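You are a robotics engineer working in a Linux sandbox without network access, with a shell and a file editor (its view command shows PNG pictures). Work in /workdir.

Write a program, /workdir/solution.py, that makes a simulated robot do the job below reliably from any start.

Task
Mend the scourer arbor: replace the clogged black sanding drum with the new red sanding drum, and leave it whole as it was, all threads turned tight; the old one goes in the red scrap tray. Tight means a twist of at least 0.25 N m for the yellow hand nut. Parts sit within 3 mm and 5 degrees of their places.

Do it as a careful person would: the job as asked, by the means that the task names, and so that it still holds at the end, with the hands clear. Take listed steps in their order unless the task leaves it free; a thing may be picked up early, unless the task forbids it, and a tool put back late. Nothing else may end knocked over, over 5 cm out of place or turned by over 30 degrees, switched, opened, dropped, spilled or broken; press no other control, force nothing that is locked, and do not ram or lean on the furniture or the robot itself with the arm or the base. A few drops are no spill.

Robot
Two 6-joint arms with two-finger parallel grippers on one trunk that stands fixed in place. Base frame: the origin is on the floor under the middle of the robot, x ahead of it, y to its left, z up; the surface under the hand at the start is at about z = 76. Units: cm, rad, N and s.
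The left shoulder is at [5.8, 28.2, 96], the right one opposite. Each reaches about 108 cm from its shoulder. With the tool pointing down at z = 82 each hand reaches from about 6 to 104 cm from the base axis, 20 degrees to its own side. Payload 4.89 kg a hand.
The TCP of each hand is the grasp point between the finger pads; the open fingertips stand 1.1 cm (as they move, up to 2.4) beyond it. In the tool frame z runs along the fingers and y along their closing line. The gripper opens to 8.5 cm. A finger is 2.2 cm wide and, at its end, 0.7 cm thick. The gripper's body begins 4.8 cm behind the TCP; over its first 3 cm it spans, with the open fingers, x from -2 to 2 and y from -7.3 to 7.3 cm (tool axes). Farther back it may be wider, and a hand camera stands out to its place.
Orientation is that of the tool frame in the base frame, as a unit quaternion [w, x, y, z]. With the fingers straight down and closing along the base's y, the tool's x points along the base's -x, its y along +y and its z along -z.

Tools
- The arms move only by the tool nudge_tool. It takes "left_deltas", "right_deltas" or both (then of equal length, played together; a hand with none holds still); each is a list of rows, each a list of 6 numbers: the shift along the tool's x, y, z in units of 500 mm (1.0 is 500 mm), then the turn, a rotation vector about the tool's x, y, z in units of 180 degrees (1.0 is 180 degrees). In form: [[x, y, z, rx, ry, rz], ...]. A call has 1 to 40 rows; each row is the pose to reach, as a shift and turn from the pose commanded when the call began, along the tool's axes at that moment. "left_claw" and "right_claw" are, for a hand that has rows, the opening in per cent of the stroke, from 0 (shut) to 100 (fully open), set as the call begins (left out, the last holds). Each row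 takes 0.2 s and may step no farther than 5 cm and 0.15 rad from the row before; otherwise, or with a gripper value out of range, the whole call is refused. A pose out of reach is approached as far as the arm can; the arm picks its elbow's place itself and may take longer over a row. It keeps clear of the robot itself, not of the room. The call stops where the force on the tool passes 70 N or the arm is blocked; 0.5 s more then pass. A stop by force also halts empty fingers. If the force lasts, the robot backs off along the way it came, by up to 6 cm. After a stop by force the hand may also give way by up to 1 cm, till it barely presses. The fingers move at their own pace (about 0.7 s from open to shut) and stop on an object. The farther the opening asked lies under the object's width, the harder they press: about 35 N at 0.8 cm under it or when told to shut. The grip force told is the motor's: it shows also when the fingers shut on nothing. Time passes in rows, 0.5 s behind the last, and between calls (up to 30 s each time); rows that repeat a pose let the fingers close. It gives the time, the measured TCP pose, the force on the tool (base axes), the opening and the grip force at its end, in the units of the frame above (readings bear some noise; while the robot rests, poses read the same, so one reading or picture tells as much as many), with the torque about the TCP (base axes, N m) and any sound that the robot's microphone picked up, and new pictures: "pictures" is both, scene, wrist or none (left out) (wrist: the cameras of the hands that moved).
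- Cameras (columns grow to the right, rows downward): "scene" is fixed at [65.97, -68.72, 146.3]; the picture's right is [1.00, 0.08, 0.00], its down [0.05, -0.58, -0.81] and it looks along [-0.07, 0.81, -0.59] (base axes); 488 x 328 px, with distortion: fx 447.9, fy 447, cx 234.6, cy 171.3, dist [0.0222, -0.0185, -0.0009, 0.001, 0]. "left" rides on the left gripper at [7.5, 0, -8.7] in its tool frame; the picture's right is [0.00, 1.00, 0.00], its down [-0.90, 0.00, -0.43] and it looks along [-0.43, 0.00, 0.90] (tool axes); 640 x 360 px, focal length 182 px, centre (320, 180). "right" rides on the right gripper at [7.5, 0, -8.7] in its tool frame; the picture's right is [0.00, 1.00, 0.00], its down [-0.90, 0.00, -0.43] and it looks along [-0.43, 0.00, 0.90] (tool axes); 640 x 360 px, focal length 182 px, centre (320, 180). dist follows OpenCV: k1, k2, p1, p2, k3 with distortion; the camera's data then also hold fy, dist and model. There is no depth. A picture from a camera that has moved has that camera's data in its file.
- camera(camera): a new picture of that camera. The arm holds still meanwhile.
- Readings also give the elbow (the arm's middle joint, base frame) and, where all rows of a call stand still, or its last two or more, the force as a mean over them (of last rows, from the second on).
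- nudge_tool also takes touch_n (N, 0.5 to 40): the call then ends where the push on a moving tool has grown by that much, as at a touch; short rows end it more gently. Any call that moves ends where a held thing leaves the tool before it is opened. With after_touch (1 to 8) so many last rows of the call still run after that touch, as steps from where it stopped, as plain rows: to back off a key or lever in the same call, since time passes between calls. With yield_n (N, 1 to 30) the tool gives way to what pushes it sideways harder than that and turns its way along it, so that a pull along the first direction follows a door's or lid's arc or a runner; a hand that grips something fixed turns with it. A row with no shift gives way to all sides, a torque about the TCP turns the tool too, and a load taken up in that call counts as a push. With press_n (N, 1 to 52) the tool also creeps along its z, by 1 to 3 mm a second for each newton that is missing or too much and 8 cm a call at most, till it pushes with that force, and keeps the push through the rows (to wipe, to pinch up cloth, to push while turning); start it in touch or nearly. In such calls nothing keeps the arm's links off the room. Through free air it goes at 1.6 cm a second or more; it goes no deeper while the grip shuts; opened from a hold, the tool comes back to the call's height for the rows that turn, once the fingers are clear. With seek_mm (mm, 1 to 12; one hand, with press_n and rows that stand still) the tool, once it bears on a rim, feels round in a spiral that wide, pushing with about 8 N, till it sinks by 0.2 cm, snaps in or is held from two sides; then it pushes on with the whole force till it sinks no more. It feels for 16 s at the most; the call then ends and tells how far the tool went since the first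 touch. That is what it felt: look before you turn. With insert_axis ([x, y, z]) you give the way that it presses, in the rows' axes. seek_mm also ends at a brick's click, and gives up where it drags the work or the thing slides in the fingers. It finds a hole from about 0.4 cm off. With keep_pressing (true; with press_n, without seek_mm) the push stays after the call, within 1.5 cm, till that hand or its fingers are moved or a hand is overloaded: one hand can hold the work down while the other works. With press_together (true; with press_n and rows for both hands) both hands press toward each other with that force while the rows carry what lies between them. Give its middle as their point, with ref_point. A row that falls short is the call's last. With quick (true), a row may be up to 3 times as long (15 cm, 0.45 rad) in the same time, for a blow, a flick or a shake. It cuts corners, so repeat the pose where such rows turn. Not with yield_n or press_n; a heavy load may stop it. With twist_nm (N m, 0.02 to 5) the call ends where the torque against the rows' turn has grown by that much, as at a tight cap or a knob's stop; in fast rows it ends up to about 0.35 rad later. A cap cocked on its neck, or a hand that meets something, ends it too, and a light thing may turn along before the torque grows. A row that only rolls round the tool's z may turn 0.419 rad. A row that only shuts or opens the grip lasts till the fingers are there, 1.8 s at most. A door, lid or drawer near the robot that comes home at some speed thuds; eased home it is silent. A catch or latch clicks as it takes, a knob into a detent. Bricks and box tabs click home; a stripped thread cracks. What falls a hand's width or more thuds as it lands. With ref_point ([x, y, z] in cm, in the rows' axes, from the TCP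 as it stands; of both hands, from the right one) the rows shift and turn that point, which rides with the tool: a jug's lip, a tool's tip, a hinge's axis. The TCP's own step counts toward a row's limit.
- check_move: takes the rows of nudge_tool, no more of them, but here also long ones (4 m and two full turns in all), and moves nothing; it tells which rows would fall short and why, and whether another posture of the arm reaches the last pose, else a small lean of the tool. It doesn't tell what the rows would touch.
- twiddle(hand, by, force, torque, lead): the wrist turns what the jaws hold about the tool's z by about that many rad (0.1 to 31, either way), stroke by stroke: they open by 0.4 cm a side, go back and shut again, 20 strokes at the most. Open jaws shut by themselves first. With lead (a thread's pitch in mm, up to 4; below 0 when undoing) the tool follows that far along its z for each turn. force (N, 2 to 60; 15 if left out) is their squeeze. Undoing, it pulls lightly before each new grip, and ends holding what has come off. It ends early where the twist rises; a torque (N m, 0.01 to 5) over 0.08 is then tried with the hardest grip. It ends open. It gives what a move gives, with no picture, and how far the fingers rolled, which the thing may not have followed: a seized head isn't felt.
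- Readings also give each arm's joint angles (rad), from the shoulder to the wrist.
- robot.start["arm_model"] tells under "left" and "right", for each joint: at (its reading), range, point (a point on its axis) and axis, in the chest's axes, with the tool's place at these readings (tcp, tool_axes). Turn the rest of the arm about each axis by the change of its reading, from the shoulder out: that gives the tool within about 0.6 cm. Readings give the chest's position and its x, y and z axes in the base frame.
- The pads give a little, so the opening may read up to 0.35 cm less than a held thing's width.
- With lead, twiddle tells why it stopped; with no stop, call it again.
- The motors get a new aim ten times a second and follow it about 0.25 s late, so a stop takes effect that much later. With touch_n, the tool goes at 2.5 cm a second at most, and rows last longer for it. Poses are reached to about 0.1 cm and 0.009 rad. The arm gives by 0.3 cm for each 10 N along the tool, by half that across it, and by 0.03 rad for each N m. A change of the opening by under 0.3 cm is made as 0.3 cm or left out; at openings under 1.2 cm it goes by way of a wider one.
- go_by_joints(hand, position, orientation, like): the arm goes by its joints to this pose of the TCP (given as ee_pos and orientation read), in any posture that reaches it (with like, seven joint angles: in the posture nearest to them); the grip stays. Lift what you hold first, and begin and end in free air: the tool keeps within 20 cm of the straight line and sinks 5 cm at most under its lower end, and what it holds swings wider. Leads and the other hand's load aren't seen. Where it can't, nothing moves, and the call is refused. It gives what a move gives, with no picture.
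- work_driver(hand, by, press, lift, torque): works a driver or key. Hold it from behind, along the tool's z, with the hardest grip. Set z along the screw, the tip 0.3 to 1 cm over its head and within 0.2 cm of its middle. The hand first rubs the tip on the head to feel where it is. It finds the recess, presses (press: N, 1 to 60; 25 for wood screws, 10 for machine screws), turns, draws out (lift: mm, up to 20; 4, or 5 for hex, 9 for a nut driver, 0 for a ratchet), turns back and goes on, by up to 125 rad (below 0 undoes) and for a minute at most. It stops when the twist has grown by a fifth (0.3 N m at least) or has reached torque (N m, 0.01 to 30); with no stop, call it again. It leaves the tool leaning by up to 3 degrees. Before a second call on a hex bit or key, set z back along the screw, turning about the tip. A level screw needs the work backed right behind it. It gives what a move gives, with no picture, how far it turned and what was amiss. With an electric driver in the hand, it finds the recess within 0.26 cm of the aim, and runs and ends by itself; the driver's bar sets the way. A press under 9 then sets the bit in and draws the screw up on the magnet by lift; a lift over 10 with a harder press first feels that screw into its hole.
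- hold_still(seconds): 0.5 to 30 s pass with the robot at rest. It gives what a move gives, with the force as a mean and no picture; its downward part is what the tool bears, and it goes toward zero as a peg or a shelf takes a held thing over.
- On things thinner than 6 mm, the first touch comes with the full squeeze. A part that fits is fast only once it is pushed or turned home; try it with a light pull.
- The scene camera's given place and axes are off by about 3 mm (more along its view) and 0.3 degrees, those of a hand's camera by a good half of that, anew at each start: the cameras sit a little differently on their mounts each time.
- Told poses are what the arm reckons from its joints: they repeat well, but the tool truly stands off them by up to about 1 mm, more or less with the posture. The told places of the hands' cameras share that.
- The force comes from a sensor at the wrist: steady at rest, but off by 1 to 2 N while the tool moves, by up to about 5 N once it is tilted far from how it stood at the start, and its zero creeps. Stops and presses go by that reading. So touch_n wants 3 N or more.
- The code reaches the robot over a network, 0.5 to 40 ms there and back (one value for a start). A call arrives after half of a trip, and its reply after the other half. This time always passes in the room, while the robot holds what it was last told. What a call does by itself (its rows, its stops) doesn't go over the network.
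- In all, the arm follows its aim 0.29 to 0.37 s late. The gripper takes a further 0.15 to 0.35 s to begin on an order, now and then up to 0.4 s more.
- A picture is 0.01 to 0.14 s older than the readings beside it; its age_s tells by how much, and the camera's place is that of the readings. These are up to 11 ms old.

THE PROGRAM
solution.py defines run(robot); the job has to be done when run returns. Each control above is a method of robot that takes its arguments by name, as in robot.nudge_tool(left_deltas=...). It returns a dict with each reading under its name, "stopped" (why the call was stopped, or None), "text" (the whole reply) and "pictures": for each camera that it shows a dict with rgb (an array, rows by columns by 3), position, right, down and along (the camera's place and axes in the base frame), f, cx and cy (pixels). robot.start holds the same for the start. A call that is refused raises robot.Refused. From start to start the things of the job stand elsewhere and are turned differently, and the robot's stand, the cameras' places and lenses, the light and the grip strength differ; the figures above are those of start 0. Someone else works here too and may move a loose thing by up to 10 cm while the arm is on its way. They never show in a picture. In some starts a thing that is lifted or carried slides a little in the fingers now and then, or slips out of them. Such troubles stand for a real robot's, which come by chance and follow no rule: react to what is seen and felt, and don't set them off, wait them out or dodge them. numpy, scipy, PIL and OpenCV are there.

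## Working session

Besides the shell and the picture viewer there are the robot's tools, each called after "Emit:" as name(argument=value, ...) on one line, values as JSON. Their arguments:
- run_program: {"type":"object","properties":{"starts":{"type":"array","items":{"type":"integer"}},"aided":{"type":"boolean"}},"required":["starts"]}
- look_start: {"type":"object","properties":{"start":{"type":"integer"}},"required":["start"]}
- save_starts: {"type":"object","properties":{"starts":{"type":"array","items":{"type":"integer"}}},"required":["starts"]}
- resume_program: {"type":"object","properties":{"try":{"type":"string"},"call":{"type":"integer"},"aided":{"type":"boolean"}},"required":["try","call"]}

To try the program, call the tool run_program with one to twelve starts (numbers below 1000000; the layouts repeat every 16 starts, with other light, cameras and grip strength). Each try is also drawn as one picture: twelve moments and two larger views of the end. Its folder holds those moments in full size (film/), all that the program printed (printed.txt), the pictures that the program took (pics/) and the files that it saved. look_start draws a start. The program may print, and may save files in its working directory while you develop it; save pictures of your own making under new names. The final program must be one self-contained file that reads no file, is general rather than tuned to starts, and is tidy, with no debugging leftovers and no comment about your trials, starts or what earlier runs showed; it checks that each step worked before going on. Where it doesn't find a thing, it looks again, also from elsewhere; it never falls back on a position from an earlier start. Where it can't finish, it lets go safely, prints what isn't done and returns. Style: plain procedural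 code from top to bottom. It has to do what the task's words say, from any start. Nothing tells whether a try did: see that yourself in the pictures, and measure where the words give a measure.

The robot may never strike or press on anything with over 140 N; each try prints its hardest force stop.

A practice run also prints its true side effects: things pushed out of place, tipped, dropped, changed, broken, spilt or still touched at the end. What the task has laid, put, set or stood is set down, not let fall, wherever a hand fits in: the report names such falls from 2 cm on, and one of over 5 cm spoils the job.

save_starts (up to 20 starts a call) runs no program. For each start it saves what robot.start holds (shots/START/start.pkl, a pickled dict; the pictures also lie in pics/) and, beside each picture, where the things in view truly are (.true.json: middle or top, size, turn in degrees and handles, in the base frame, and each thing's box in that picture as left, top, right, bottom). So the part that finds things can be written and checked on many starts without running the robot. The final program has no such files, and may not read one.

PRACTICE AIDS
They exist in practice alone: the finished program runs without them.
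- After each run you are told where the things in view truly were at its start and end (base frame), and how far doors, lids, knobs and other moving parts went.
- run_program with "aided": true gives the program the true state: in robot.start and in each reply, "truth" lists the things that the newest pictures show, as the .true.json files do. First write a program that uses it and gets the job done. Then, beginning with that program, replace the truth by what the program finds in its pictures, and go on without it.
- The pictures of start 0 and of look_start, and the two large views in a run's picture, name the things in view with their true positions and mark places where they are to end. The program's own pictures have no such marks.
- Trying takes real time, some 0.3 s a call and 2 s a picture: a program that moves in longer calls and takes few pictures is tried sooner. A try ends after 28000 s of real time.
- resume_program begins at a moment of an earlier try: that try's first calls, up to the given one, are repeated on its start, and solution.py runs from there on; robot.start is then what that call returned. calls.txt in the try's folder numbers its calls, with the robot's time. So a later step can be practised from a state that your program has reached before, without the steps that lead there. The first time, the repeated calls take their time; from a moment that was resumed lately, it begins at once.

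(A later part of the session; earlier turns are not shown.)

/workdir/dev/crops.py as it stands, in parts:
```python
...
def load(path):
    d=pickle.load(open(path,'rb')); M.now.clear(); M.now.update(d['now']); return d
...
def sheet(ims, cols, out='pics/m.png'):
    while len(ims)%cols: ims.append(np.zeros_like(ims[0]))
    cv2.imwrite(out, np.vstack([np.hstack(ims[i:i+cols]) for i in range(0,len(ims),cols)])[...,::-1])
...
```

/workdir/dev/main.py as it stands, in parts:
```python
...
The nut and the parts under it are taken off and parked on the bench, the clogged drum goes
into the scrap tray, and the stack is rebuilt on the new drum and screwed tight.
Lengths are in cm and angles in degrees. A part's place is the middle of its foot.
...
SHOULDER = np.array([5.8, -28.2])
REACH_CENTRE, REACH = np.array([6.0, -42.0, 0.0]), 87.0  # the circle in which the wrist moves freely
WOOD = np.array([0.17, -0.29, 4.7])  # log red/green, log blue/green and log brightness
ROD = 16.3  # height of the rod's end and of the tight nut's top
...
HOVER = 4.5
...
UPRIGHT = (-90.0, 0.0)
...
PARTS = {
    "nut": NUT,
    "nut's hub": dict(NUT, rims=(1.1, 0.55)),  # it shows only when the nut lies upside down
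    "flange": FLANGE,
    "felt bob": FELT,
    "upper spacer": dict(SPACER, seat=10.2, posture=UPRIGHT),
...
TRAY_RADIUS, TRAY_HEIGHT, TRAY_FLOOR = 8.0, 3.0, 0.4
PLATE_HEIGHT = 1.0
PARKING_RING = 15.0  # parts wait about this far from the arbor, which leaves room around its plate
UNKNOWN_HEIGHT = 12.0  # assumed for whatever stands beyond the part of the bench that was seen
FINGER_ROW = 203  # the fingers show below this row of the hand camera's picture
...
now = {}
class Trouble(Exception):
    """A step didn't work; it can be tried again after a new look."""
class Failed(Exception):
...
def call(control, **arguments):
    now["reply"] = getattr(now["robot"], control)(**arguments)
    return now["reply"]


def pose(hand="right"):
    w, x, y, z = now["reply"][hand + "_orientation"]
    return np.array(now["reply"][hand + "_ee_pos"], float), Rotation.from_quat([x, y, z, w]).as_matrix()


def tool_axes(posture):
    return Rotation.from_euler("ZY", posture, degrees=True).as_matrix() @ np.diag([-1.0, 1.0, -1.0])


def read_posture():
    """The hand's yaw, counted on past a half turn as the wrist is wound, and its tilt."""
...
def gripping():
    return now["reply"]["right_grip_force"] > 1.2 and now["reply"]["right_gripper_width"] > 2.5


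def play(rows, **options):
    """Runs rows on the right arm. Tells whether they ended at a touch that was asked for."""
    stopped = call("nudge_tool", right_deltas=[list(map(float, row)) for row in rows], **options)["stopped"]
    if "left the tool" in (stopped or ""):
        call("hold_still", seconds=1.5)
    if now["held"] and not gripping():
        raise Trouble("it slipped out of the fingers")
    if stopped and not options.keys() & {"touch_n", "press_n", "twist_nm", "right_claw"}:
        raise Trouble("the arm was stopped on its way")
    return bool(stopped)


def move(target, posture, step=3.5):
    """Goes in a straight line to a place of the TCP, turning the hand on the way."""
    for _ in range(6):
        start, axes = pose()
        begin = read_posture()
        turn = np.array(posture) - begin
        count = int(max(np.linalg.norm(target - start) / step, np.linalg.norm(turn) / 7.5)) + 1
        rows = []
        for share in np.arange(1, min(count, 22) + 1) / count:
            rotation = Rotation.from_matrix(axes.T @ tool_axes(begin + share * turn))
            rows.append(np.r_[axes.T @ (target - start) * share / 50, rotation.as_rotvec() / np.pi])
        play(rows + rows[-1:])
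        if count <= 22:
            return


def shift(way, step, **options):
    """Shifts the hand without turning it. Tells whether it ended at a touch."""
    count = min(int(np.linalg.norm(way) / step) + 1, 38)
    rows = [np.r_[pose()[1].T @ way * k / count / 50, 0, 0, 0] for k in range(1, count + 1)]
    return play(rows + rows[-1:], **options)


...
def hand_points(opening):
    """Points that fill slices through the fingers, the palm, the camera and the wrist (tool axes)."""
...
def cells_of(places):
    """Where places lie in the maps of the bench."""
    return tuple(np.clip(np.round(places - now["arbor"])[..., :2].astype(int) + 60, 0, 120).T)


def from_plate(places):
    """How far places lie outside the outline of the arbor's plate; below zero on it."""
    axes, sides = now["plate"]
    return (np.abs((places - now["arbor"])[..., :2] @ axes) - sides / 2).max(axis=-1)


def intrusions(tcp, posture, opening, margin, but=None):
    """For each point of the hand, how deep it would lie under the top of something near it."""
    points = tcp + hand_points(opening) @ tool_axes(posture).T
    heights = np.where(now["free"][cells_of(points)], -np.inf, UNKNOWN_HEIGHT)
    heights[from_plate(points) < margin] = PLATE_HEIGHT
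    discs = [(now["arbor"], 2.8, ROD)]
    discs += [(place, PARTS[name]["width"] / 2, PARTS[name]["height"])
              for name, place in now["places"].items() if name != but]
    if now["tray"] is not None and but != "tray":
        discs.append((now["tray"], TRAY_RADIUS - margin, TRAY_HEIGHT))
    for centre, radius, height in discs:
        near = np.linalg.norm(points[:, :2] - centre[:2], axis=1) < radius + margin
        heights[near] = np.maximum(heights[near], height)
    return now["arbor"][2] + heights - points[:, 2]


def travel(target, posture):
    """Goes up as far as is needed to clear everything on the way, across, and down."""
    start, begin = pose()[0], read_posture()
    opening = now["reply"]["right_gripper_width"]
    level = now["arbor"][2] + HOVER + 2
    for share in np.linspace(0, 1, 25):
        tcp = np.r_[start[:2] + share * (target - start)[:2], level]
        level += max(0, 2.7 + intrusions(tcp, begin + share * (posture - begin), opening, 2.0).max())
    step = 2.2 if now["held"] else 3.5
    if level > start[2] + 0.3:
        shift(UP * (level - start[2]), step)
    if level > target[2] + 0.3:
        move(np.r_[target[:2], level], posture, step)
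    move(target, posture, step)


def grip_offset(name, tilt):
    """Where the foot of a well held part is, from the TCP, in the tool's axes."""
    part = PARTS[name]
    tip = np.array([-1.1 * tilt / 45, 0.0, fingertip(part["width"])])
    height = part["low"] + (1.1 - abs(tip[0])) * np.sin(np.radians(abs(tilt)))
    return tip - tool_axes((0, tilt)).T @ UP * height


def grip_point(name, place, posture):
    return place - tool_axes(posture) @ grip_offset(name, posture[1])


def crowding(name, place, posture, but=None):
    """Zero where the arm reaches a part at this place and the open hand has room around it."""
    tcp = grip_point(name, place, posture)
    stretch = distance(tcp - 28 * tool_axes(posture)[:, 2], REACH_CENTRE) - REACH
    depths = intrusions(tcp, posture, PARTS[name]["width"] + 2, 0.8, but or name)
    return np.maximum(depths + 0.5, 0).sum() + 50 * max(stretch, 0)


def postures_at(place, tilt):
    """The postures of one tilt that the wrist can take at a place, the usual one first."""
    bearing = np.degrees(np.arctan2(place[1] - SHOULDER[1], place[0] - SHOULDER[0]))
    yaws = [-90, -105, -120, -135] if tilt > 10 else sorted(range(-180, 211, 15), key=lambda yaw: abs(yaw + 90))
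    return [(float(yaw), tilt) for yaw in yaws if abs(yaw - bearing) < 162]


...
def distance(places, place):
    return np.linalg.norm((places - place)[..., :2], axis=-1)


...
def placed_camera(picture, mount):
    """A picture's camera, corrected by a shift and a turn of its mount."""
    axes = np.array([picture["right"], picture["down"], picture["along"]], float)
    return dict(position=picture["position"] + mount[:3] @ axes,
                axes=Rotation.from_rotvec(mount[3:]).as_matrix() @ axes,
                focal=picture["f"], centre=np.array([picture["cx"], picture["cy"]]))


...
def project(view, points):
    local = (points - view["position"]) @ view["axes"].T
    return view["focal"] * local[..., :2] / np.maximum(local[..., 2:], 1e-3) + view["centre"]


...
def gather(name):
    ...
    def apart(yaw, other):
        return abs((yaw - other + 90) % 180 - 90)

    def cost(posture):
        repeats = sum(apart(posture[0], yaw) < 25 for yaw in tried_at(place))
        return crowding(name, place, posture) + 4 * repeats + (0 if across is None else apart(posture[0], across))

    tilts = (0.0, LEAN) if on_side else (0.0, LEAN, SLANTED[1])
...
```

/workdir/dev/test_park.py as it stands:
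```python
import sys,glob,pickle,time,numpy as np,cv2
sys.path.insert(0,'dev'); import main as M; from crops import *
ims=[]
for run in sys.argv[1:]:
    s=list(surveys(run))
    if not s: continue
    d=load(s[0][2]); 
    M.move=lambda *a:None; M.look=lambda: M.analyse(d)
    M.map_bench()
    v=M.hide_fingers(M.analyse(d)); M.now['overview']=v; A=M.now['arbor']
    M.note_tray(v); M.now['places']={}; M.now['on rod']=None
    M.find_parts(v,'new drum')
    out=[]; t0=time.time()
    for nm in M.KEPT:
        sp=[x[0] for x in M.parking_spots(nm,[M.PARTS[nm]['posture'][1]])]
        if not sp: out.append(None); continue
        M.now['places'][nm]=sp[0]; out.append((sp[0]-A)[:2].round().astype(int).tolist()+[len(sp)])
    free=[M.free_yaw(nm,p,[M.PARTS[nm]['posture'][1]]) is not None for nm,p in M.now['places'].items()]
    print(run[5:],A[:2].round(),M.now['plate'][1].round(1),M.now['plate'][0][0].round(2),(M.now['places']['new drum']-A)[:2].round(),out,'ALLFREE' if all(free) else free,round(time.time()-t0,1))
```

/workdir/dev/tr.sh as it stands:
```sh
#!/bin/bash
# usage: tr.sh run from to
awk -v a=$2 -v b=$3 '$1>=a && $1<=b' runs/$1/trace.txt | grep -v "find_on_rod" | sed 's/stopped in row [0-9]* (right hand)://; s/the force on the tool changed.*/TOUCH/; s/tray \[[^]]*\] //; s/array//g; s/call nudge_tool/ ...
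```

```bash
cd /workdir && grep -l "blocked" runs/*/trace.txt; cp dev/main.py dev/main_v2.py && python - <<'E'
s=open('dev/main.py').read()
def rep(a,b,n=1):
    global s
    assert s.count(a)==n,(a,s.count(a))
    s=s.replace(a,b)
rep('''REACH_CENTRE, REACH = np.array([6.0, -42.0, 0.0]), 87.0  # the circle in which the wrist moves freely
''','''ARM_BASE = np.array([6.0, -42.0, 0.0])  # the axis of the arm's first joint
REACH = 87.0  # the wrist moves freely within this distance of it
WRIST_RADIUS = 6.5
''')
s=s.replace('REACH_CENTRE','ARM_BASE')
rep('''    stopped = call("nudge_tool", right_deltas=[list(map(float, row)) for row in rows], **options)["stopped"]
    if "left the tool" in (stopped or ""):
        call("hold_still", seconds=1.5)
    if now["held"] and not gripping():
        raise Trouble("it slipped out of the fingers")
    if stopped and not options.keys() & {"touch_n", "press_n", "twist_nm", "right_claw"}:
        raise Trouble("the arm was stopped on its way")
''','''    stopped = call("nudge_tool", right_deltas=[list(map(float, row)) for row in rows], **options)["stopped"] or ""
    if "left the tool" in stopped:
        call("hold_still", seconds=1.5)
    if now["held"] and not gripping():
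        raise Trouble("it slipped out of the fingers")
    if "blocked" in stopped or (stopped and not options):
        raise Trouble("the arm was stopped on its way")
''')
a=s.index('def move(target'); b=s.index('def shift(')
s=s[:a]+'''def follow(stops, step):
    """Goes in straight lines from stop to stop; each is a place of the TCP and a posture."""
    way = [np.r_[pose()[0], read_posture()]]
    for place, posture in stops:
        stop = np.r_[place, posture]
        count = int(max(np.linalg.norm((stop - way[-1])[:3]) / step, np.linalg.norm((stop - way[-1])[3:]) / 7.5)) + 1
        way += [*np.linspace(way[-1], stop, count + 1)[1:], stop]
    for part in np.array_split(way[1:], (len(way) - 2) // 23 + 1):
        start, axes = pose()
        turns = [Rotation.from_matrix(axes.T @ tool_axes(point[3:])).as_rotvec() for point in part]
        play(np.c_[(part[:, :3] - start) @ axes / 50, np.array(turns) / np.pi])


def move(target, posture, step=3.5):
    follow([(target, posture)], step)


'''+s[b:]
a=s.index('def intrusions('); b=s.index('def grip_offset(')
s=s[:a]+'''def intrusions(tcp, posture, opening, margin, but=None):
    """How deep the points of the hand would lie under the tops of known things near them, and of unseen ones."""
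    points = tcp + hand_points(opening) @ tool_axes(posture).T
    known = np.where(from_plate(points) < margin, PLATE_HEIGHT, -np.inf)
    discs = [(now["arbor"], 2.8, ROD)]
    discs += [(place, PARTS[name]["width"] / 2, PARTS[name]["height"])
              for name, place in now["places"].items() if name != but]
    if now["tray"] is not None and but != "tray":
        discs.append((now["tray"], TRAY_RADIUS - margin, TRAY_HEIGHT))
    for centre, radius, height in discs:
        near = distance(points, centre) < radius + margin
        known[near] = np.maximum(known[near], height)
    unseen = np.where(now["free"][cells_of(points)], -np.inf, UNSEEN_HEIGHT)
    return now["arbor"][2] + np.array([known, unseen]) - points[:, 2]


def wrist_shortfall(tcp, posture):
    """How much too low the wrist would be; its joints stand out toward the robot and to the right."""
    fingers = tool_axes(posture)[:, 2]
    last = tcp - 24.2 * fingers
    x, y, _ = last - ARM_BASE
    bearing = np.arctan2(y, x) - np.arcsin(min(13.4 / np.hypot(x, y), 1))
    right = np.array([np.sin(bearing), -np.cos(bearing), 0])
    back = np.cross(fingers, right)
    middle = last + 10 * back / np.linalg.norm(back)
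    joints = np.vstack([np.linspace(last, middle, 4), np.linspace(middle, middle + 12.7 * right, 4)])
    tops = np.where(distance(joints, now["arbor"]) < WRIST_RADIUS + 3, ROD, TRAY_HEIGHT)
    return (now["arbor"][2] + tops + WRIST_RADIUS - joints[:, 2]).max()


def travel(target, posture):
    """Goes up as far as is needed to clear everything on the way, across, and down."""
    start, begin = pose()[0], read_posture()
    opening = now["reply"]["right_gripper_width"]
    level = now["arbor"][2] + HOVER + 2
    for share in np.linspace(0, 1, 25):
        tcp, between = np.r_[start[:2] + share * (target - start)[:2], level], begin + share * (posture - begin)
        level += max(0, 2.7 + intrusions(tcp, between, opening, 2.0).max(), 1 + wrist_shortfall(tcp, between))
    stops = [(np.r_[start[:2], level], begin)] if level > start[2] + 0.3 else []
    if level > target[2] + 0.3:
        stops.append((np.r_[target[:2], level], posture))
    follow(stops + [(target, posture)], 3.0 if now["held"] else 3.5)


'''+s[b:]
s=s.replace('UNKNOWN_HEIGHT','UNSEEN_HEIGHT')
rep('''    depths = intrusions(tcp, posture, PARTS[name]["width"] + 2, 0.8, but or name)
    return np.maximum(depths + 0.5, 0).sum() + 50 * max(stretch, 0)
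''','''    known, unseen = np.maximum(intrusions(tcp, posture, PARTS[name]["width"] + 2, 0.8, but or name) + 0.5, 0)
    return known.sum() + unseen.sum() / 20 + 50 * max(stretch, 0) + 1000 * (wrist_shortfall(tcp, posture) > 0)
''')
rep('''    """The postures of one tilt that the wrist can take at a place, the usual one first."""
    bearing = np.degrees(np.arctan2(place[1] - SHOULDER[1], place[0] - SHOULDER[0]))
    yaws = [-90, -105, -120, -135] if tilt > 10 else sorted(range(-180, 211, 15), key=lambda yaw: abs(yaw + 90))
    return [(float(yaw), tilt) for yaw in yaws if abs(yaw - bearing) < 162]
''','''    """The postures of one tilt that the wrist can take at a place, those first that turn a carried part least."""
    bearing = np.degrees(np.arctan2(place[1] - SHOULDER[1], place[0] - SHOULDER[0]))
    best = read_posture()[0] if now["held"] else UPRIGHT[0]
    yaws = sorted(range(-135, -89, 15) if tilt > 10 else range(-180, 211, 15), key=lambda yaw: abs(yaw - best))
    return [(float(yaw), tilt) for yaw in yaws if abs(yaw - bearing) < 162]
''')
rep('''        return crowding(name, place, posture) + 4 * repeats + (0 if across is None else apart(posture[0], across))
''','''        misfit = 0 if across is None else apart(posture[0], across)
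        return crowding(name, place, posture) + 4 * repeats + misfit + abs(posture[1]) / 20
''')
open('dev/main.py','w').write(s)
E
cat > /tmp/a.py <<'E'
import sys,pickle,numpy as np
sys.path.insert(0,'dev')
import main as M, kin
from crops import *
np.set_printoptions(precision=1,suppress=True,linewidth=200)
d=load('runs/019_start47/p084.pkl'); A=M.now['arbor']; print(A)
# verify the wrist model against FK
import inspect
src=inspect.getsource(M.wrist_shortfall).replace('def wrist_shortfall','def joints_of').split('    tops =')[0]+'    return joints\n'
exec(src,M.__dict__)
for rel,post in (((11,10,4.3),(-15,-25)),((11,10,2.5),(-135,45)),((0,0,6),(-90,45)),((-9,-12,1.5),(-135,55)),((-9,-12,1.5),(-90,-35)),((5,-14,2),(80,0))):
    P=A+rel; q=np.array(kin.M['at'])
    for a in np.linspace(0,1,12): q,e=kin.ik(P*a+np.array([52,-20,111])*(1-a),M.tool_axes(np.array(post)*a),q)
    pts=kin.fk(q)[2]-A; j=M.joints_of(P,post)-A
    print(rel,post,round(e,2),'fk',pts[5],pts[4],'model',j[3],j[-1],'short',round(M.wrist_shortfall(P,post),1), 'elbow',pts[3])
M.now['held']=None
for name,rel in (('felt bob',(11.3,9.9,0)),('flange',(12,10.5,0)),('new drum',(7.8,-20,0)),('nut',(16,-5,0)),('nut',(16,-20,0)),('nut',(4,3,1)),('nut',(-4,4,1)),('nut',(-3,-4,1))):
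    place=A+rel; M.now['places'].pop('felt bob',None)
    c=sorted((round(M.crowding(name,place,p)+abs(p[1])/20,1),p) for t in (0.,M.LEAN,45.) for p in M.postures_at(place,t))
    print(name,rel,c[:5])
E
python /tmp/a.py
```

```text
runs/019_start32/trace.txt
runs/019_start47/trace.txt
[60.9 -1.1 75.9]
(11, 10, 4.3) (-15, -25) 0.0 fk [-6.8  7.3 23.3] [ 0.2 -3.2 23.3] model [-6.8  7.3 23.3] [ 0.2 -3.2 23.3] short -0.5 elbow [-26.8 -21.3  45.2]
(11, 10, 2.5) (-135, 45) 0.0 fk [-7.8 -5.1 12.8] [ -2.6 -16.7  12.8] model [-7.8 -5.1 12.8] [ -2.6 -16.7  12.8] short 10.0 elbow [-23.5 -26.1  44.6]
(0, 0, 6) (-90, 45) 0.0 fk [ -9.7 -18.9  21.3] [ -7.3 -31.4  21.3] model [ -9.7 -18.9  21.3] [ -7.4 -31.4  21.3] short -11.8 elbow [-29.3 -35.5  53.5]
(-9, -12, 1.5) (-135, 55) 0.0 fk [-29.9 -26.3   8.1] [-29.3 -39.    8.1] model [-29.9 -26.3   8.1] [-29.3 -39.    8.1] short 1.4 elbow [-21.8 -38.7  46.6]
(-9, -12, 1.5) (-90, -35) 0.0 fk [-17.1  -2.9  24.7] [-10.6 -13.8  24.7] model [-17.1  -2.9  24.7] [-10.6 -13.8  24.7] short 1.5 elbow [-33.1 -27.2  53.9]
(5, -14, 2) (80, 0) 0.0 fk [ -4.8 -16.2  26.2] [ -2.  -28.6  26.2] model [ -4.8 -16.2  26.2] [ -2.  -28.6  26.2] short -16.7 elbow [-29.5 -34.6  53.5]
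felt bob (11.3, 9.9, 0) [(np.float64(1.5), (0.0, 0.0)), (np.float64(1.7), (-15.0, 0.0)), (np.float64(1.7), (15.0, 0.0)), (np.float64(3.1), (180.0, 0.0)), (np.float64(3.2), (165.0, 0.0))]
flange (12, 10.5, 0) [(np.float64(1.4), (0.0, 0.0)), (np.float64(2.7), (-15.0, 0.0)), (np.float64(2.7), (15.0, 0.0)), (np.float64(2.8), (180.0, 0.0)), (np.float64(4.2), (165.0, 0.0))]
new drum (7.8, -20, 0) [(np.float64(0.0), (-45.0, 0.0)), (np.float64(0.0), (-15.0, 0.0)), (np.float64(0.0), (0.0, 0.0)), (np.float64(0.0), (15.0, 0.0)), (np.float64(0.0), (45.0, 0.0))]
nut (16, -5, 0) [(np.float64(20.5), (30.0, -25.0)), (np.float64(20.6), (-135.0, 45.0)), (np.float64(20.7), (15.0, -25.0)), (np.float64(20.8), (-45.0, -25.0)), (np.float64(20.8), (45.0, -25.0))]
nut (16, -20, 0) [(np.float64(20.3), (0.0, -25.0)), (np.float64(20.5), (-30.0, -25.0)), (np.float64(20.5), (30.0, -25.0)), (np.float64(20.6), (-135.0, 45.0)), (np.float64(20.7), (-15.0, -25.0))]
nut (4, 3, 1) [(np.float64(49.9), (-120.0, -25.0)), (np.float64(57.5), (180.0, -25.0)), (np.float64(82.2), (-105.0, -25.0)), (np.float64(108.0), (-90.0, -25.0)), (np.float64(111.5), (165.0, -25.0))]
nut (-4, 4, 1) [(np.float64(1.2), (-60.0, -25.0)), (np.float64(1.2), (-45.0, -25.0)), (np.float64(1.2), (-30.0, -25.0)), (np.float64(29.5), (-75.0, -25.0)), (np.float64(29.5), (-15.0, -25.0))]
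nut (-3, -4, 1) [(np.float64(1.2), (60.0, -25.0)), (np.float64(2.2), (-135.0, 45.0)), (np.float64(2.2), (-120.0, 45.0)), (np.float64(15.4), (45.0, -25.0)), (np.float64(29.3), (-105.0, 45.0))]
```

```bash
cd /workdir && grep -n "8[12][0-9]\.[0-9]" runs/019_start47/calls.txt | cut -c1-200 | head; cat > /tmp/a.py <<'E'
import sys,pickle,numpy as np
sys.path.insert(0,'dev')
import main as M, main_v2 as V, kin
from crops import *
np.set_printoptions(precision=1,suppress=True,linewidth=200)
import inspect
src=inspect.getsource(M.wrist_shortfall).replace('def wrist_shortfall','def joints_of').split('    tops =')[0]+'    return joints\n'
exec(src,M.__dict__)
for p,name,pl,tcp in (('runs/019_start47/p084.pkl','felt bob',(11.3,9.9,0),(11.75,9.56,4.29)),):
    d=load(p); A=M.now['arbor']; V.now.update(M.now); place=A+pl
    c=sorted((round(V.crowding(name,place,p),1),p) for t in (0.,M.LEAN,45.) for p in V.postures_at(place,t))
    print(c[:4])
    for _,post in c[:3]:
        print(post, V.grip_point(name,place,post)-A, (M.joints_of(A+tcp,post)-A)[[0,3,5,7]].ravel())
E
python /tmp/a.py; dev/tr.sh 019_start32 860 1035 200 | grep -E "blocked|right_claw.* (9|10)\.[0-9]*\]"; grep -i -A3 "side effect" runs/019_start32/printed.txt
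```

```text
328:328 811.6 s nudge_tool
329:329 811.6 s camera
330:330 815.1 s nudge_tool
331:331 816.4 s nudge_tool
332:332 818.3 s nudge_tool
333:333 826.7 s nudge_tool
334:334 828.0 s nudge_tool
335:335 829.8 s nudge_tool
[(np.float64(0.0), (-15.0, -25.0)), (np.float64(0.0), (0.0, -25.0)), (np.float64(10.8), (-30.0, -25.0)), (np.float64(26.3), (15.0, -25.0))]
(-15.0, -25.0) [11.  10.   2.6] [ 1.9 12.2 26.2 -6.1  7.  23.3 -3.8  3.4 23.3  0.8 -3.6 23.3]
(0.0, -25.0) [11.   9.9  2.6] [ 1.5  9.6 26.2 -6.4  4.7 22.5 -4.2  1.1 22.5  0.3 -6.1 22.5]
(-30.0, -25.0) [11.  10.   2.6] [ 2.9 14.7 26.2 -5.2  9.2 24.2 -2.8  5.7 24.2  1.9 -1.3 24.2]
 879 ['right_claw'] [11.59 10.74 10.23] F [0.67, 0.15, 0.56] Tz -0.02 w 6.59 g 0.0 
 887 ['touch_n'] [12.25 11.01 3.55] F [1.0, 0.2, 0.2] Tz -0.03 w 6.59 g 0.1 the arm was blocked (forearm on something outside); the commanded pose is now the measured one 
 914 ['right_claw'] [11.62 10.68 10.24] F [0.58, 0.21, 0.28] Tz -0.02 w 6.59 g 0.1 
 923 ['touch_n'] [12.45 10.61 4.83] F [0.4, 0.3, 0.1] Tz -0.04 w 6.59 g 0.2 the arm was blocked (forearm on something outside); the commanded pose is now the measured one 
 950 ['right_claw'] [11.54 10.65 10.16] F [0.84, 0.65, 0.36] Tz -0.04 w 6.59 g 0.1 
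 957 ['touch_n'] [12.1 10.68 3.57] F [0.3, 0.5, -0.1] Tz -0.04 w 6.59 g 0.1 the arm was blocked (forearm on something outside); the commanded pose is now the measured one 
 985 ['right_claw'] [11.68 10.41 10.24] F [1.1, 0.27, 0.08] Tz 0.0 w 6.59 g 0.0 
 1021 ['right_claw'] [11.42 10.59 10.24] F [1.13, 0.33, 0.15] Tz -0.05 w 6.64 g 0.0 
 1029 ['touch_n'] [12.3 10.55 4.79] F [0.7, 0.3, -0.1] Tz -0.04 w 6.64 g 0.0 the arm was blocked (forearm on something outside); the commanded pose is now the measured one 
```

```bash
cd /workdir && sed -i 's/^WRIST_RADIUS = 6.5/WRIST_RADIUS = 8.5/; s/< WRIST_RADIUS + 3, ROD/< WRIST_RADIUS + 2, ROD/' dev/main.py && python dev/test_park.py runs/018_start* runs/016_start* runs/017_start* 2>&1 | cut -c1-230
```

```text
018_start36 [71.  4.] [12. 10.] [ 0. -1.] [  0. -22.] [[-5, -14, 3], [5, -14, 3], [-11, 10, 3], [-13, -7, 3], [-2, 14, 3], [-16, 2, 3]] ALLFREE 0.5
018_start37 [76. -1.] [12. 10.] [ 0. -1.] [  4. -16.] [[-6, -14, 3], [-11, 10, 3], [-13, -7, 3], [-3, -23, 3], [10, -8, 3], [-16, 2, 3]] ALLFREE 0.7
018_start38 [61. -1.] [12.3 10. ] [ 0. -1.] [-12. -14.] [[-2, -15, 3], [-11, 10, 3], [1, 15, 3], [8, -13, 3], [-14, -4, 3], [-7, -23, 3]] ALLFREE 0.7
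018_start39 [61.  4.] [12. 10.] [ 0. -1.] [-13. -16.] [[-3, -15, 3], [4, 14, 3], [-11, 9, 3], [7, -13, 3], [-13, -6, 3], [2, -23, 3]] ALLFREE 0.8
018_start40 [66.  4.] [12.3  9.8] [ 0. -1.] [ -6. -10.] [[3, -15, 3], [-11, 9, 3], [1, 15, 3], [-5, -20, 3], [-14, -5, 3], [10, -8, 3]] ALLFREE 0.8
018_start41 [61. -1.] [12. 10.] [ 0. -1.] [  5. -16.] [[-5, -14, 3], [4, 14, 3], [-11, 10, 3], [-13, -7, 3], [-2, -23, 3], [10, -8, 3]] ALLFREE 0.5
018_start42 [66. -1.] [12. 10.] [ 0. -1.] [ -5. -23.] [[-1, -14, 3], [-10, -11, 3], [-11, 10, 3], [1, 15, 3], [-14, -2, 3], [9, -12, 3]] ALLFREE 0.5
018_start43 [56. -1.] [12. 10.] [ 0. -1.] [-10. -23.] [[-2, -15, 3], [-11, -10, 3], [-11, 9, 3], [2, 15, 3], [8, -13, 3], [-15, 0, 3]] ALLFREE 0.6
018_start44 [71.  4.] [12.   9.8] [ 0. -1.] [ -5. -29.] [[-2, -15, 3], [-11, 10, 3], [-11, -10, 3], [8, -13, 3], [-2, 14, 3], [-14, 0, 3]] [False, True, True, True, True, True, True] 0.2
018_start45 [56. -1.] [12. 10.] [ 0. -1.] [  7. -25.] [[-3, -15, 3], [4, 14, 3], [-11, -10, 3], [-11, 9, 3], [7, -13, 3], [-15, 0, 3]] [False, True, True, True, True, True, True] 0.7
018_start46 [46. -1.] [12.   9.8] [ 0. -1.] [ -2. -16.] [[-10, -11, 3], [4, 14, 3], [-11, 10, 3], [7, -12, 3], [-14, -2, 3], [-10, -21, 3]] ALLFREE 0.5
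018_start47 [61. -1.] [12. 10.] [ 0. -1.] [-11. -12.] [[-1, -15, 3], [4, 14, 3], [-11, 9, 3], [-14, -3, 3], [8, -12, 3], [-6, -23, 3]] ALLFREE 0.6
016_start22 [61. -1.] [11.8 10. ] [ 0. -1.] [-12. -14.] [[-2, -15, 3], [-11, 9, 3], [1, 15, 3], [-14, -4, 3], [7, -12, 3], [-7, -23, 3]] ALLFREE 0.6
016_start23 [61.  4.] [12.   9.8] [ 0. -1.] [-13. -16.] [[-3, -15, 3], [4, 14, 3], [-11, 9, 3], [7, -13, 3], [-10, -7, 3], [-16, 1, 3]] ALLFREE 0.7
016_start24 [66.  4.] [12.   9.8] [ 0. -1.] [ -6. -10.] [[3, -15, 3], [-11, 10, 3], [1, 15, 3], [-5, -20, 3], [-14, -5, 3], [10, -8, 3]] ALLFREE 0.5
016_start25 [61. -1.] [12.   9.8] [ 0. -1.] [  5. -16.] [[-5, -14, 3], [4, 14, 3], [-11, 10, 3], [-12, -7, 3], [-2, -23, 3], [10, -8, 3]] ALLFREE 0.4
016_start26 [66. -1.] [12. 10.] [ 0. -1.] [ -5. -23.] [[-3, -13, 3], [-11, 10, 3], [-12, -9, 3], [1, 15, 3], [7, -13, 3], [-14, 1, 3]] ALLFREE 0.3
016_start27 [56. -1.] [12. 10.] [ 0. -1.] [-10. -23.] [[-3, -15, 3], [-11, 10, 3], [2, 15, 3], [-11, -10, 3], [7, -13, 3], [-15, 0, 3]] ALLFREE 0.5
017_start28 [71.  4.] [11.8  9.8] [ 0. -1.] [ -5. -29.] [[-2, -15, 3], [-11, -10, 3], [-11, 10, 3], [8, -13, 3], [-2, 14, 3], [-14, 0, 3]] [False, True, True, True, True, True, True] 0.5
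017_start30 [46. -1.] [12.   9.8] [ 0. -1.] [ -2. -16.] [[-10, -11, 3], [4, 14, 3], [-11, 9, 3], [7, -12, 3], [-14, -2, 3], [-10, -21, 3]] ALLFREE 1.4
017_start33 [76.  4.] [12.   9.8] [ 0. -1.] [-11. -19.] [[-2, -15, 3], [-11, 10, 3], [-10, -10, 3], [8, -13, 3], [-14, -1, 3], [3, -23, 3]] ALLFREE 2.5
```

```bash
cd /workdir && cat dev/main.py dev/tail.py dev/inject.py > solution.py && python -c "import solution" && rm -f trace.txt
```

```text
(no output)
```

Emit:
run_program(starts=[32,47,41,45,36,38], aided=true)

```text
start 32: the program ran to its end; ended at 1313 s after 496 calls; force stops 0; side effects: none; picture: runs/020_start32/film.png
truly, at the start (base frame, cm): new red sanding drum middle [57.1, -12.9, 77.5], turned 39.0 degrees; blue sanding drum middle [61.0, -1.0, 85.0], turned -90.0 degrees; felt bob middle [61.0, -1.0, 88.4], turned -90.0 degrees; arbor flange middle [61.0, -1.0, 89.9], turned -90.0 degrees; yellow hand nut middle [61.0, -1.0, 91.3], turned -90.0 degrees; clogged black sanding drum middle [61.0, -1.0, 81.1], turned -90.0 degrees; red scrap tray top [51.0, 24.0, 76.4], turned -90.0 degrees; red scrap tray middle [51.0, 24.0, 77.5], turned -90.0 degrees; low carton front flap middle [81.2, -26.0, 81.9], turned to -60.0 degrees (shut 0.0, open 150.0); low carton left flap middle [91.5, -11.5, 91.4], turned to 110.0 degrees (shut 0.0, open 150.0)
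truly, at the end (base frame, cm): new red sanding drum middle [61.0, -1.0, 81.1], turned 38.0 degrees; blue sanding drum middle [61.0, -1.0, 85.0], turned 166.0 degrees; felt bob middle [61.0, -1.0, 88.4], turned 15.0 degrees; arbor flange middle [61.0, -1.1, 89.9], turned -90.0 degrees; yellow hand nut middle [61.0, -1.0, 91.3], turned -56.0 degrees; clogged black sanding drum middle [51.1, 24.4, 77.9], turned -90.0 degrees; red scrap tray top [51.0, 24.0, 76.4], turned -90.0 degrees; low carton left flap middle [91.5, -11.5, 91.4], turned to 110.0 degrees (shut 0.0, open 150.0); low carton front flap middle [81.2, -26.0, 81.9], turned to -60.0 degrees (shut 0.0, open 150.0)
truly, parts that move: low carton front flap turns from 0 (shut) to 150 (open) degrees: -60 at the start, -60 to -60 on the way, -60 at the end; low carton left flap turns from 0 (shut) to 150 (open) degrees: 110 at the start, 110 to 110 on the way, 110 at the end; low carton right flap turns from 0 (shut) to 150 (open) degrees: 176 at the start, 176 to 176 on the way, 176 at the end; low carton back flap turns from 0 (shut) to 150 (open) degrees: 125 at the start, 125 to 125 on the way, 125 at the end
The upper spacer: it slipped out of the fingers. Looking again.
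Done: the arbor is whole, its nut bears 0.34 N m, and the old drum is in the tray.

start 47: the program ran to its end; ended at 1123 s after 390 calls; force stops 0; side effects: none; picture: runs/020_start47/film.png
truly, at the start (base frame, cm): new red sanding drum middle [50.0, -13.5, 77.5], turned 140.0 degrees; blue sanding drum middle [61.0, -1.0, 85.0], turned -90.0 degrees; felt bob middle [61.0, -1.0, 88.4], turned -90.0 degrees; arbor flange middle [61.0, -1.0, 89.9], turned -90.0 degrees; yellow hand nut middle [61.0, -1.0, 91.3], turned -90.0 degrees; clogged black sanding drum middle [61.0, -1.0, 81.1], turned -90.0 degrees; red scrap tray top [51.0, 24.0, 76.4], turned -90.0 degrees; low carton front flap middle [81.2, -26.0, 81.9], turned to -60.0 degrees (shut 0.0, open 150.0); red scrap tray middle [51.0, 24.0, 77.5], turned -90.0 degrees; low carton left flap middle [91.5, -11.5, 91.4], turned to 110.0 degrees (shut 0.0, open 150.0)
truly, at the end (base frame, cm): new red sanding drum middle [61.0, -1.0, 81.1], turned 139.0 degrees; blue sanding drum middle [61.0, -1.0, 85.0], turned -61.0 degrees; felt bob middle [61.0, -1.0, 88.4], turned -89.0 degrees; arbor flange middle [61.0, -1.0, 89.9], turned -90.0 degrees; yellow hand nut middle [61.0, -1.0, 91.3], turned -70.0 degrees; clogged black sanding drum middle [51.0, 24.4, 77.9], turned -90.0 degrees; red scrap tray top [51.0, 24.0, 76.4], turned -90.0 degrees; red scrap tray middle [51.0, 24.0, 77.5], turned -90.0 degrees
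truly, parts that move: low carton front flap turns from 0 (shut) to 150 (open) degrees: -60 at the start, -60 to -60 on the way, -60 at the end; low carton left flap turns from 0 (shut) to 150 (open) degrees: 110 at the start, 110 to 110 on the way, 110 at the end; low carton right flap turns from 0 (shut) to 150 (open) degrees: 176 at the start, 176 to 176 on the way, 176 at the end; low carton back flap turns from 0 (shut) to 150 (open) degrees: 125 at the start, 125 to 125 on the way, 125 at the end
Done: the arbor is whole, its nut bears 0.53 N m, and the old drum is in the tray.

start 41: the program ran to its end; ended at 1093 s after 381 calls; force stops 0; side effects: none; picture: runs/020_start41/film.png
truly, at the start (base frame, cm): new red sanding drum middle [66.0, -17.2, 77.5], turned 111.0 degrees; blue sanding drum middle [61.0, -1.0, 85.0], turned -90.0 degrees; felt bob middle [61.0, -1.0, 88.4], turned -90.0 degrees; arbor flange middle [61.0, -1.0, 89.9], turned -90.0 degrees; yellow hand nut middle [61.0, -1.0, 91.3], turned -90.0 degrees; clogged black sanding drum middle [61.0, -1.0, 81.1], turned -90.0 degrees; red scrap tray top [51.0, 24.0, 76.4], turned -90.0 degrees; red scrap tray middle [51.0, 24.0, 77.5], turned -90.0 degrees
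truly, at the end (base frame, cm): new red sanding drum middle [61.0, -1.0, 81.1], turned 110.0 degrees; blue sanding drum middle [61.0, -1.0, 85.0], turned -105.0 degrees; felt bob middle [61.0, -1.0, 88.4], turned -114.0 degrees; arbor flange middle [61.0, -1.0, 89.9], turned -59.0 degrees; yellow hand nut middle [61.0, -1.0, 91.3], turned -64.0 degrees; clogged black sanding drum middle [51.0, 24.4, 77.9], turned -90.0 degrees; red scrap tray top [51.1, 24.1, 76.4], turned -90.0 degrees; low carton left flap middle [91.5, -11.5, 91.4], turned to 110.0 degrees (shut 0.0, open 150.0); low carton front flap middle [81.2, -26.0, 81.9], turned to -60.0 degrees (shut 0.0, open 150.0)
truly, parts that move: low carton left flap turns from 0 (shut) to 150 (open) degrees: 110 at the start, 110 to 110 on the way, 110 at the end; low carton front flap turns from 0 (shut) to 150 (open) degrees: -60 at the start, -60 to -60 on the way, -60 at the end; low carton right flap turns from 0 (shut) to 150 (open) degrees: 176 at the start, 176 to 176 on the way, 176 at the end; low carton back flap turns from 0 (shut) to 150 (open) degrees: 125 at the start, 125 to 125 on the way, 125 at the end
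The felt bob: it slipped out of the fingers. Looking again.
The flange: the fingers met something on the way down. Looking again.
Done: the arbor is whole, its nut bears 0.61 N m, and the old drum is in the tray.

start 45: the program ran to its end; ended at 1290 s after 465 calls; force stops 0; side effects: none; picture: runs/020_start45/film.png
truly, at the start (base frame, cm): new red sanding drum middle [62.7, -26.1, 77.5], turned -79.0 degrees; blue sanding drum middle [56.0, -1.0, 85.0], turned -90.0 degrees; felt bob middle [56.0, -1.0, 88.4], turned -90.0 degrees; arbor flange middle [56.0, -1.0, 89.9], turned -90.0 degrees; yellow hand nut middle [56.0, -1.0, 91.3], turned -90.0 degrees; clogged black sanding drum middle [56.0, -1.0, 81.1], turned -90.0 degrees; red scrap tray top [46.0, 24.0, 76.4], turned -90.0 degrees; low carton front flap middle [76.2, -26.0, 81.9], turned to -60.0 degrees (shut 0.0, open 150.0); red scrap tray middle [46.0, 24.0, 77.5], turned -90.0 degrees; tipped sole middle [49.7, -64.2, 86.7], turned -34.0 degrees; low carton left flap middle [86.5, -11.5, 91.4], turned to 110.0 degrees (shut 0.0, open 150.0); low carton right flap middle [86.5, -44.5, 86.2], turned to 176.0 degrees (shut 0.0, open 150.0); tipped sole middle [41.0, -68.4, 93.7], turned 129.0 degrees; tipped sole middle [55.3, -68.0, 86.1], turned -75.0 degrees
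truly, at the end (base frame, cm): new red sanding drum middle [56.0, -1.0, 81.1], turned 165.0 degrees; blue sanding drum middle [56.0, -1.0, 85.0], turned 148.0 degrees; felt bob middle [56.0, -1.0, 88.4], turned -75.0 degrees; arbor flange middle [56.0, -1.1, 89.9], turned -90.0 degrees; yellow hand nut middle [56.0, -1.0, 91.3], turned -63.0 degrees; clogged black sanding drum middle [46.0, 24.0, 77.9], turned -86.0 degrees; red scrap tray top [46.0, 24.0, 76.4], turned -90.0 degrees; red scrap tray middle [46.0, 24.0, 77.5], turned -90.0 degrees
truly, parts that move: low carton front flap turns from 0 (shut) to 150 (open) degrees: -60 at the start, -60 to -60 on the way, -60 at the end; low carton left flap turns from 0 (shut) to 150 (open) degrees: 110 at the start, 110 to 110 on the way, 110 at the end; low carton right flap turns from 0 (shut) to 150 (open) degrees: 176 at the start, 176 to 176 on the way, 176 at the end; low carton back flap turns from 0 (shut) to 150 (open) degrees: 125 at the start, 125 to 125 on the way, 125 at the end
The blue drum: it slipped out of the fingers. Looking again.
Done: the arbor is whole, its nut bears 0.51 N m, and the old drum is in the tray.

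start 36: the program ran to its end; ended at 1150 s after 399 calls; force stops 0; side effects: none; picture: runs/020_start36/film.png
truly, at the start (base frame, cm): new red sanding drum middle [71.3, -18.3, 77.5], turned -179.0 degrees; blue sanding drum middle [71.0, 4.0, 85.0], turned -90.0 degrees; felt bob middle [71.0, 4.0, 88.4], turned -90.0 degrees; arbor flange middle [71.0, 4.0, 89.9], turned -90.0 degrees; yellow hand nut middle [71.0, 4.0, 91.3], turned -90.0 degrees; clogged black sanding drum middle [71.0, 4.0, 81.1], turned -90.0 degrees; red scrap tray top [61.0, 29.0, 76.4], turned -90.0 degrees; red scrap tray middle [61.0, 29.0, 77.5], turned -90.0 degrees
truly, at the end (base frame, cm): new red sanding drum middle [71.0, 4.0, 81.1], turned -180.0 degrees; blue sanding drum middle [71.0, 4.0, 85.0], turned -97.0 degrees; felt bob middle [71.0, 4.0, 88.4], turned -94.0 degrees; arbor flange middle [71.0, 4.0, 89.9], turned -91.0 degrees; yellow hand nut middle [71.0, 4.0, 91.3], turned -64.0 degrees; clogged black sanding drum middle [61.0, 29.3, 77.9], turned -91.0 degrees; red scrap tray top [61.0, 29.0, 76.4], turned -90.0 degrees; red scrap tray middle [61.0, 29.0, 77.5], turned -90.0 degrees
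truly, parts that move: low carton front flap turns from 0 (shut) to 150 (open) degrees: -60 at the start, -60 to -60 on the way, -60 at the end; low carton left flap turns from 0 (shut) to 150 (open) degrees: 110 at the start, 110 to 110 on the way, 110 at the end; low carton right flap turns from 0 (shut) to 150 (open) degrees: 176 at the start, 176 to 176 on the way, 176 at the end; low carton back flap turns from 0 (shut) to 150 (open) degrees: 125 at the start, 125 to 125 on the way, 125 at the end
The felt bob: it is not where it was seen. Looking again.
Done: the arbor is whole, its nut bears 0.52 N m, and the old drum is in the tray.

start 38: the program ran to its end; ended at 743 s after 262 calls; force stops 0; side effects: arbor fine on the floor; picture: runs/020_start38/film.png
truly, at the start (base frame, cm): new red sanding drum middle [49.1, -15.0, 77.5], turned -171.0 degrees; blue sanding drum middle [61.0, -1.0, 85.0], turned -90.0 degrees; felt bob middle [61.0, -1.0, 88.4], turned -90.0 degrees; arbor flange middle [61.0, -1.0, 89.9], turned -90.0 degrees; yellow hand nut middle [61.0, -1.0, 91.3], turned -90.0 degrees; clogged black sanding drum middle [61.0, -1.0, 81.1], turned -90.0 degrees; red scrap tray top [51.0, 24.0, 76.4], turned -90.0 degrees; red scrap tray middle [51.0, 24.0, 77.5], turned -90.0 degrees; low carton front flap middle [81.2, -26.0, 81.9], turned to -60.0 degrees (shut 0.0, open 150.0)
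truly, at the end (base frame, cm): new red sanding drum middle [61.0, -1.0, 81.1], turned -169.0 degrees; arbor spacer middle [61.0, -1.1, 83.2], turned 166.0 degrees; blue sanding drum middle [-53.2, -58.3, 2.5], turned 161.0 degrees; arbor spacer middle [51.0, -0.1, 76.6], turned -121.0 degrees; felt bob middle [46.3, -2.7, 77.0], turned -90.0 degrees; arbor flange middle [57.4, 9.5, 76.5], turned -90.0 degrees; yellow hand nut middle [59.0, -16.0, 76.9], turned -15.0 degrees; clogged black sanding drum middle [50.8, 24.7, 77.9], turned -90.0 degrees; red scrap tray top [51.0, 24.0, 76.4], turned -90.0 degrees; red scrap tray middle [51.0, 24.0, 77.5], turned -90.0 degrees
truly, parts that move: low carton front flap turns from 0 (shut) to 150 (open) degrees: -60 at the start, -60 to -60 on the way, -60 at the end; low carton left flap turns from 0 (shut) to 150 (open) degrees: 110 at the start, 110 to 110 on the way, 110 at the end; low carton right flap turns from 0 (shut) to 150 (open) degrees: 176 at the start, 176 to 176 on the way, 176 at the end; low carton back flap turns from 0 (shut) to 150 (open) degrees: 125 at the start, 125 to 125 on the way, 125 at the end
The blue drum: it slipped out of the fingers. Looking again.
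Stopped: the blue drum was not found. Not done: fit the blue drum; fit the upper spacer; fit the felt bob; fit the flange; fit the nut; see that the old drum is in the tray.
```

```bash
cd /workdir && for r in 020_start32 020_start45 020_start38 020_start41; do n=$(grep -n "left the tool" runs/$r/trace.txt | head -1 | cut -d: -f1); echo $r; sed -n "$((n-7)),$((n+12))p" runs/$r/trace.txt | grep -v find_on_rod | tr -s ' ' | cut -c1-250; done
```

```text
020_start32
 838 == pick (upper spacer [ -2.92 -14.93 0. ] (-90.00 0.00))
 843 feel_down (3.50 0.35 5) -> False
 845 call nudge_tool ['right_claw'] [ -2.86 -14.96 2.59] F [0.89, 0.31, 0.38] Tz 0.0 w 3.16 g 27.9 
 846 look 92
 846 fit_part (view upper spacer [ -2.89 -14.93 1.46] 1.20 1.60) -> [ -2.87 -14.95 1.46]
 846 grip True off-nominal [ 0.02 0.02 -0. ] at [ -2.87 -14.95 1.46] [(array([ -2.93, -14.99, 1.46]), 0)]
 846 == aim_at_rod (upper spacer)
 848 call nudge_tool [] [ -2.95 -14.95 20.03] F [1.5, 0.0, -0.4] Tz -0.01 w 2.24 g 0.1 stopped in row 6 (right hand): the held thing left the tool; the commanded pose is now the measured one ['heard: thud'] 
 850 == let_go ()
 860 call nudge_tool ['right_claw'] [-4.02 -9.95 31.98] F [0.65, -0.04, -0.2] Tz -0.02 w 8.53 g 0.0 
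 860 look 93
 860 survey upper spacer rod None tray [-9.88 25.5 0. ] {'nut': (-4.0, 13.2), 'flange': (3.4, -23.6), 'felt bob': (11.4, 7.6), 'old drum': (-9.9, 25.4), 'upper spacer': (-4.7, -8.9)} 
 860 == put_on (upper spacer)
 860 == hover_over (upper spacer (60.00 0.00))
 866 call nudge_tool ['right_claw'] [-4.77 -8.85 7.03] F [0.29, -0.08, 0.02] Tz 0.0 w 5.24 g 0.1 
 866 look 94
 866 fit_part (view upper spacer [-4.9 -8.9 0. ] 0.60) -> [-4.84 -8.84 0. ]
 866 == pick (upper spacer [-4.84 -8.84 0. ] (60.00 0.00))
 870 feel_down (3.53 0.35 5) -> False
020_start45
 826 == pick (blue drum [-10.4 0.8 0. ] (-90.00 45.00))
 830 feel_down (3.57 0.35 5) -> False
 832 call nudge_tool ['right_claw'] [-10.38 0.1 2.56] F [-1.84, 0.19, 2.25] Tz -0.23 w 4.79 g 8.4 
 833 look 79
 833 fit_part (view blue drum [-10.38 0.8 1.44] 1.20 1.60) -> [-10.4 0.89 1. ]
 833 grip True off-nominal [-0.03 -0. 0.01] at [-10.41 0.83 1.44] [(array([-10.4 , 1.03, 1.48]), 0)]
 833 == aim_at_rod (blue drum)
 836 call nudge_tool [] [-10.44 0.08 20.69] F [-2.0, 0.5, 0.8] Tz -0.3 w 4.54 g 0.0 stopped in row 6 (right hand): the held thing left the tool; the commanded pose is now the measured one 
 838 == let_go ()
 847 call nudge_tool ['right_claw'] [-3.98 -9.99 31.93] F [-0.39, 0.6, -0.13] Tz -0.02 w 8.53 g 0.0 
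 847 look 80
 847 survey blue drum rod None tray [-10.13 25.13 0. ] {'nut': (-11.7, -12.7), 'flange': (-7.1, -21.5), 'felt bob': (-1.9, -24.3), 'upper spacer': (6.2, -11.0), 'old drum': (-9.9, 24.2), 'blue drum': (-8.9, -8.9)} [(array([-8.8 , -8.67, -0.02]), 180)
 847 == put_on (blue drum)
 847 == hover_over (blue drum (-90.00 45.00))
 854 call nudge_tool ['right_claw'] [-8.97 -9.58 7.12] F [-2.07, 0.51, 1.6] Tz -0.27 w 7.06 g 0.1 
 854 look 81
 854 fit_part (view blue drum [-8.9 -8.9 0. ] 0.60) -> [-8.76 -8.79 0. ]
 854 == pick (blue drum [-8.76 -8.79 0. ] (-90.00 45.00))
 858 feel_down (3.53 0.35 5) -> False
020_start38
 686 find_askew (view blue drum) -> (([11.6 -4.6 0. ] None))
 692 call nudge_tool ['right_claw'] [11.62 -4.61 9.92] F [-0.72, 0.48, 0.02] Tz 0.0 w 7.4 g 0.1 
 701 call nudge_tool ['touch_n'] [11.63 -4.58 1.55] F [-0.5, 0.7, 1.4] Tz -0.01 w 7.4 g 0.8 stopped in row 37 (right hand): the force on the tool changed by as much as was asked; the commanded pose now lies on the row's li 
 701 feel_down (9.00 0.25 4) -> True
 705 call nudge_tool ['right_claw'] [11.63 -4.67 2.38] F [-0.92, 0.77, -0.03] Tz -0.02 w 4.75 g 9.2 
 707 parking_spots (blue drum {0.0, 45.0}) -> (([-10. -10. 0.] -90.00) ([ 7. -12. 0.] -90.00) ([-13. 10. 0.] -90.00))
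 707 == set_down ([-10. -10. 0.] (-90.00 0.00) 1.60 0.90)
 714 call nudge_tool [] [-10.01 -10.08 12.18] F [-0.6, 0.9, 0.3] Tz 0.0 w 4.52 g 0.0 stopped in row 12 (right hand): the held thing left the tool; the commanded pose is now the measured one ['heard: thud, thud'] 
 716 == let_go ()
 725 call nudge_tool ['right_claw'] [ -3.93 -10.05 31.99] F [-0.59, 0.59, -0.23] Tz 0.0 w 8.51 g 0.1 
 725 look 60
 728 look 61
 731 look 62
 734 look 63
 736 look 64
 736 find_askew (view blue drum) -> ()
 736 find_askew (view blue drum) -> ()
 736 find_askew (view blue drum) -> (([ 0.85 -3.03 0. ] 56.31))
 736 find_askew (view blue drum) -> ()
020_start41
 329 feel_down (6.36 0.50 5) -> False
 330 feel_down (0.62 0.15 5) -> False
 332 call nudge_tool ['right_claw'] [ 0.03 0.08 13.75] F [1.44, 1.71, 1.4] Tz 0.0 w 5.32 g 5.4 
 332 == lift_off_rod ()
 336 parking_spots (felt bob {0.0}) -> (([-11. 10. 0.] -90.00) ([-13. -7. 0.] -90.00) ([ 7. 13. 0.] -90.00))
 336 INJECT moved felt bob [-11. 10. 0.] [-11.73 1.64 0. ]
 336 == set_down ([-11.73 1.64 0. ] (-90.00 0.00) 1.60 0.90)
 339 call nudge_tool [] [-11.64 1.7 8.21] F [0.2, 1.3, 0.1] Tz 0.0 w 5.12 g 0.0 stopped in row 12 (right hand): the held thing left the tool; the commanded pose is now the measured one ['heard: thud'] 
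 341 == let_go ()
 351 call nudge_tool ['right_claw'] [-3.95 -9.89 32.03] F [0.57, 0.78, -0.08] Tz 0.0 w 8.52 g 0.0 
 351 look 24
 351 survey felt bob rod None tray [-10.02 25.21 0. ] {'new drum': (4.8, -16.2), 'nut': (-4.9, -14.0), 'flange': (-1.5, 18.4), 'felt bob': (-11.7, 1.3)} [(array([-11.65, 1.61, 0.04]), 0)]
 352 look 25
 352 survey upper spacer rod [0. 0. 9.9] tray [-9.87 25.25 0. ] {'new drum': (4.8, -16.2), 'nut': (-4.9, -14.0), 'flange': (-1.5, 18.4), 'felt bob': (-11.7, 1.3)} [(array([ 0.05, 0.11, 10.24]), 0)]
 352 == take_off (upper spacer)
 352 == grip_on_rod (upper spacer)
 358 call nudge_tool ['right_claw'] [ 0. 0.05 20.96] F [-0.43, 0.93, 0.55] Tz 0.0 w 5.24 g 0.0 
 362 feel_down (7.57 0.50 5) -> False
```

View /workdir/runs/020_start38/film.png

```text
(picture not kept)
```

```bash
cd /workdir && cat > /tmp/a.py <<'E'
import sys,pickle,numpy as np,cv2
sys.path.insert(0,'dev')
import main as M
from crops import *
ims=[]
for p in ['runs/020_start38/p060.pkl','runs/020_start38/p062.pkl']:
    d=load(p); v=M.placed_camera(d,M.now['mount']); A=M.now['arbor']; print(v['position']-A)
    im=cv2.resize(d['rgb'],None,fx=2,fy=2,interpolation=cv2.INTER_CUBIC)
    for h,c in ((0,(0,255,0)),(10,(255,255,0)),(20,(255,0,0))):
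        for y in (-40,-45,-50,-55):
            pts=M.project(v,A+np.array([[x,y,h] for x in np.linspace(-30,20,11)]))*2
            cv2.polylines(im,[pts.astype(np.int32)],False,c,1)
            cv2.putText(im,str(y),tuple(pts[6].astype(int)),0,0.4,c)
    ims.append(im[:,:800])
sheet(ims,2)
E
python /tmp/a.py
```

```text
[-11.50666909  -9.85759136  40.67339208]
[ -3.43673365 -23.83774853  36.61382586]
```

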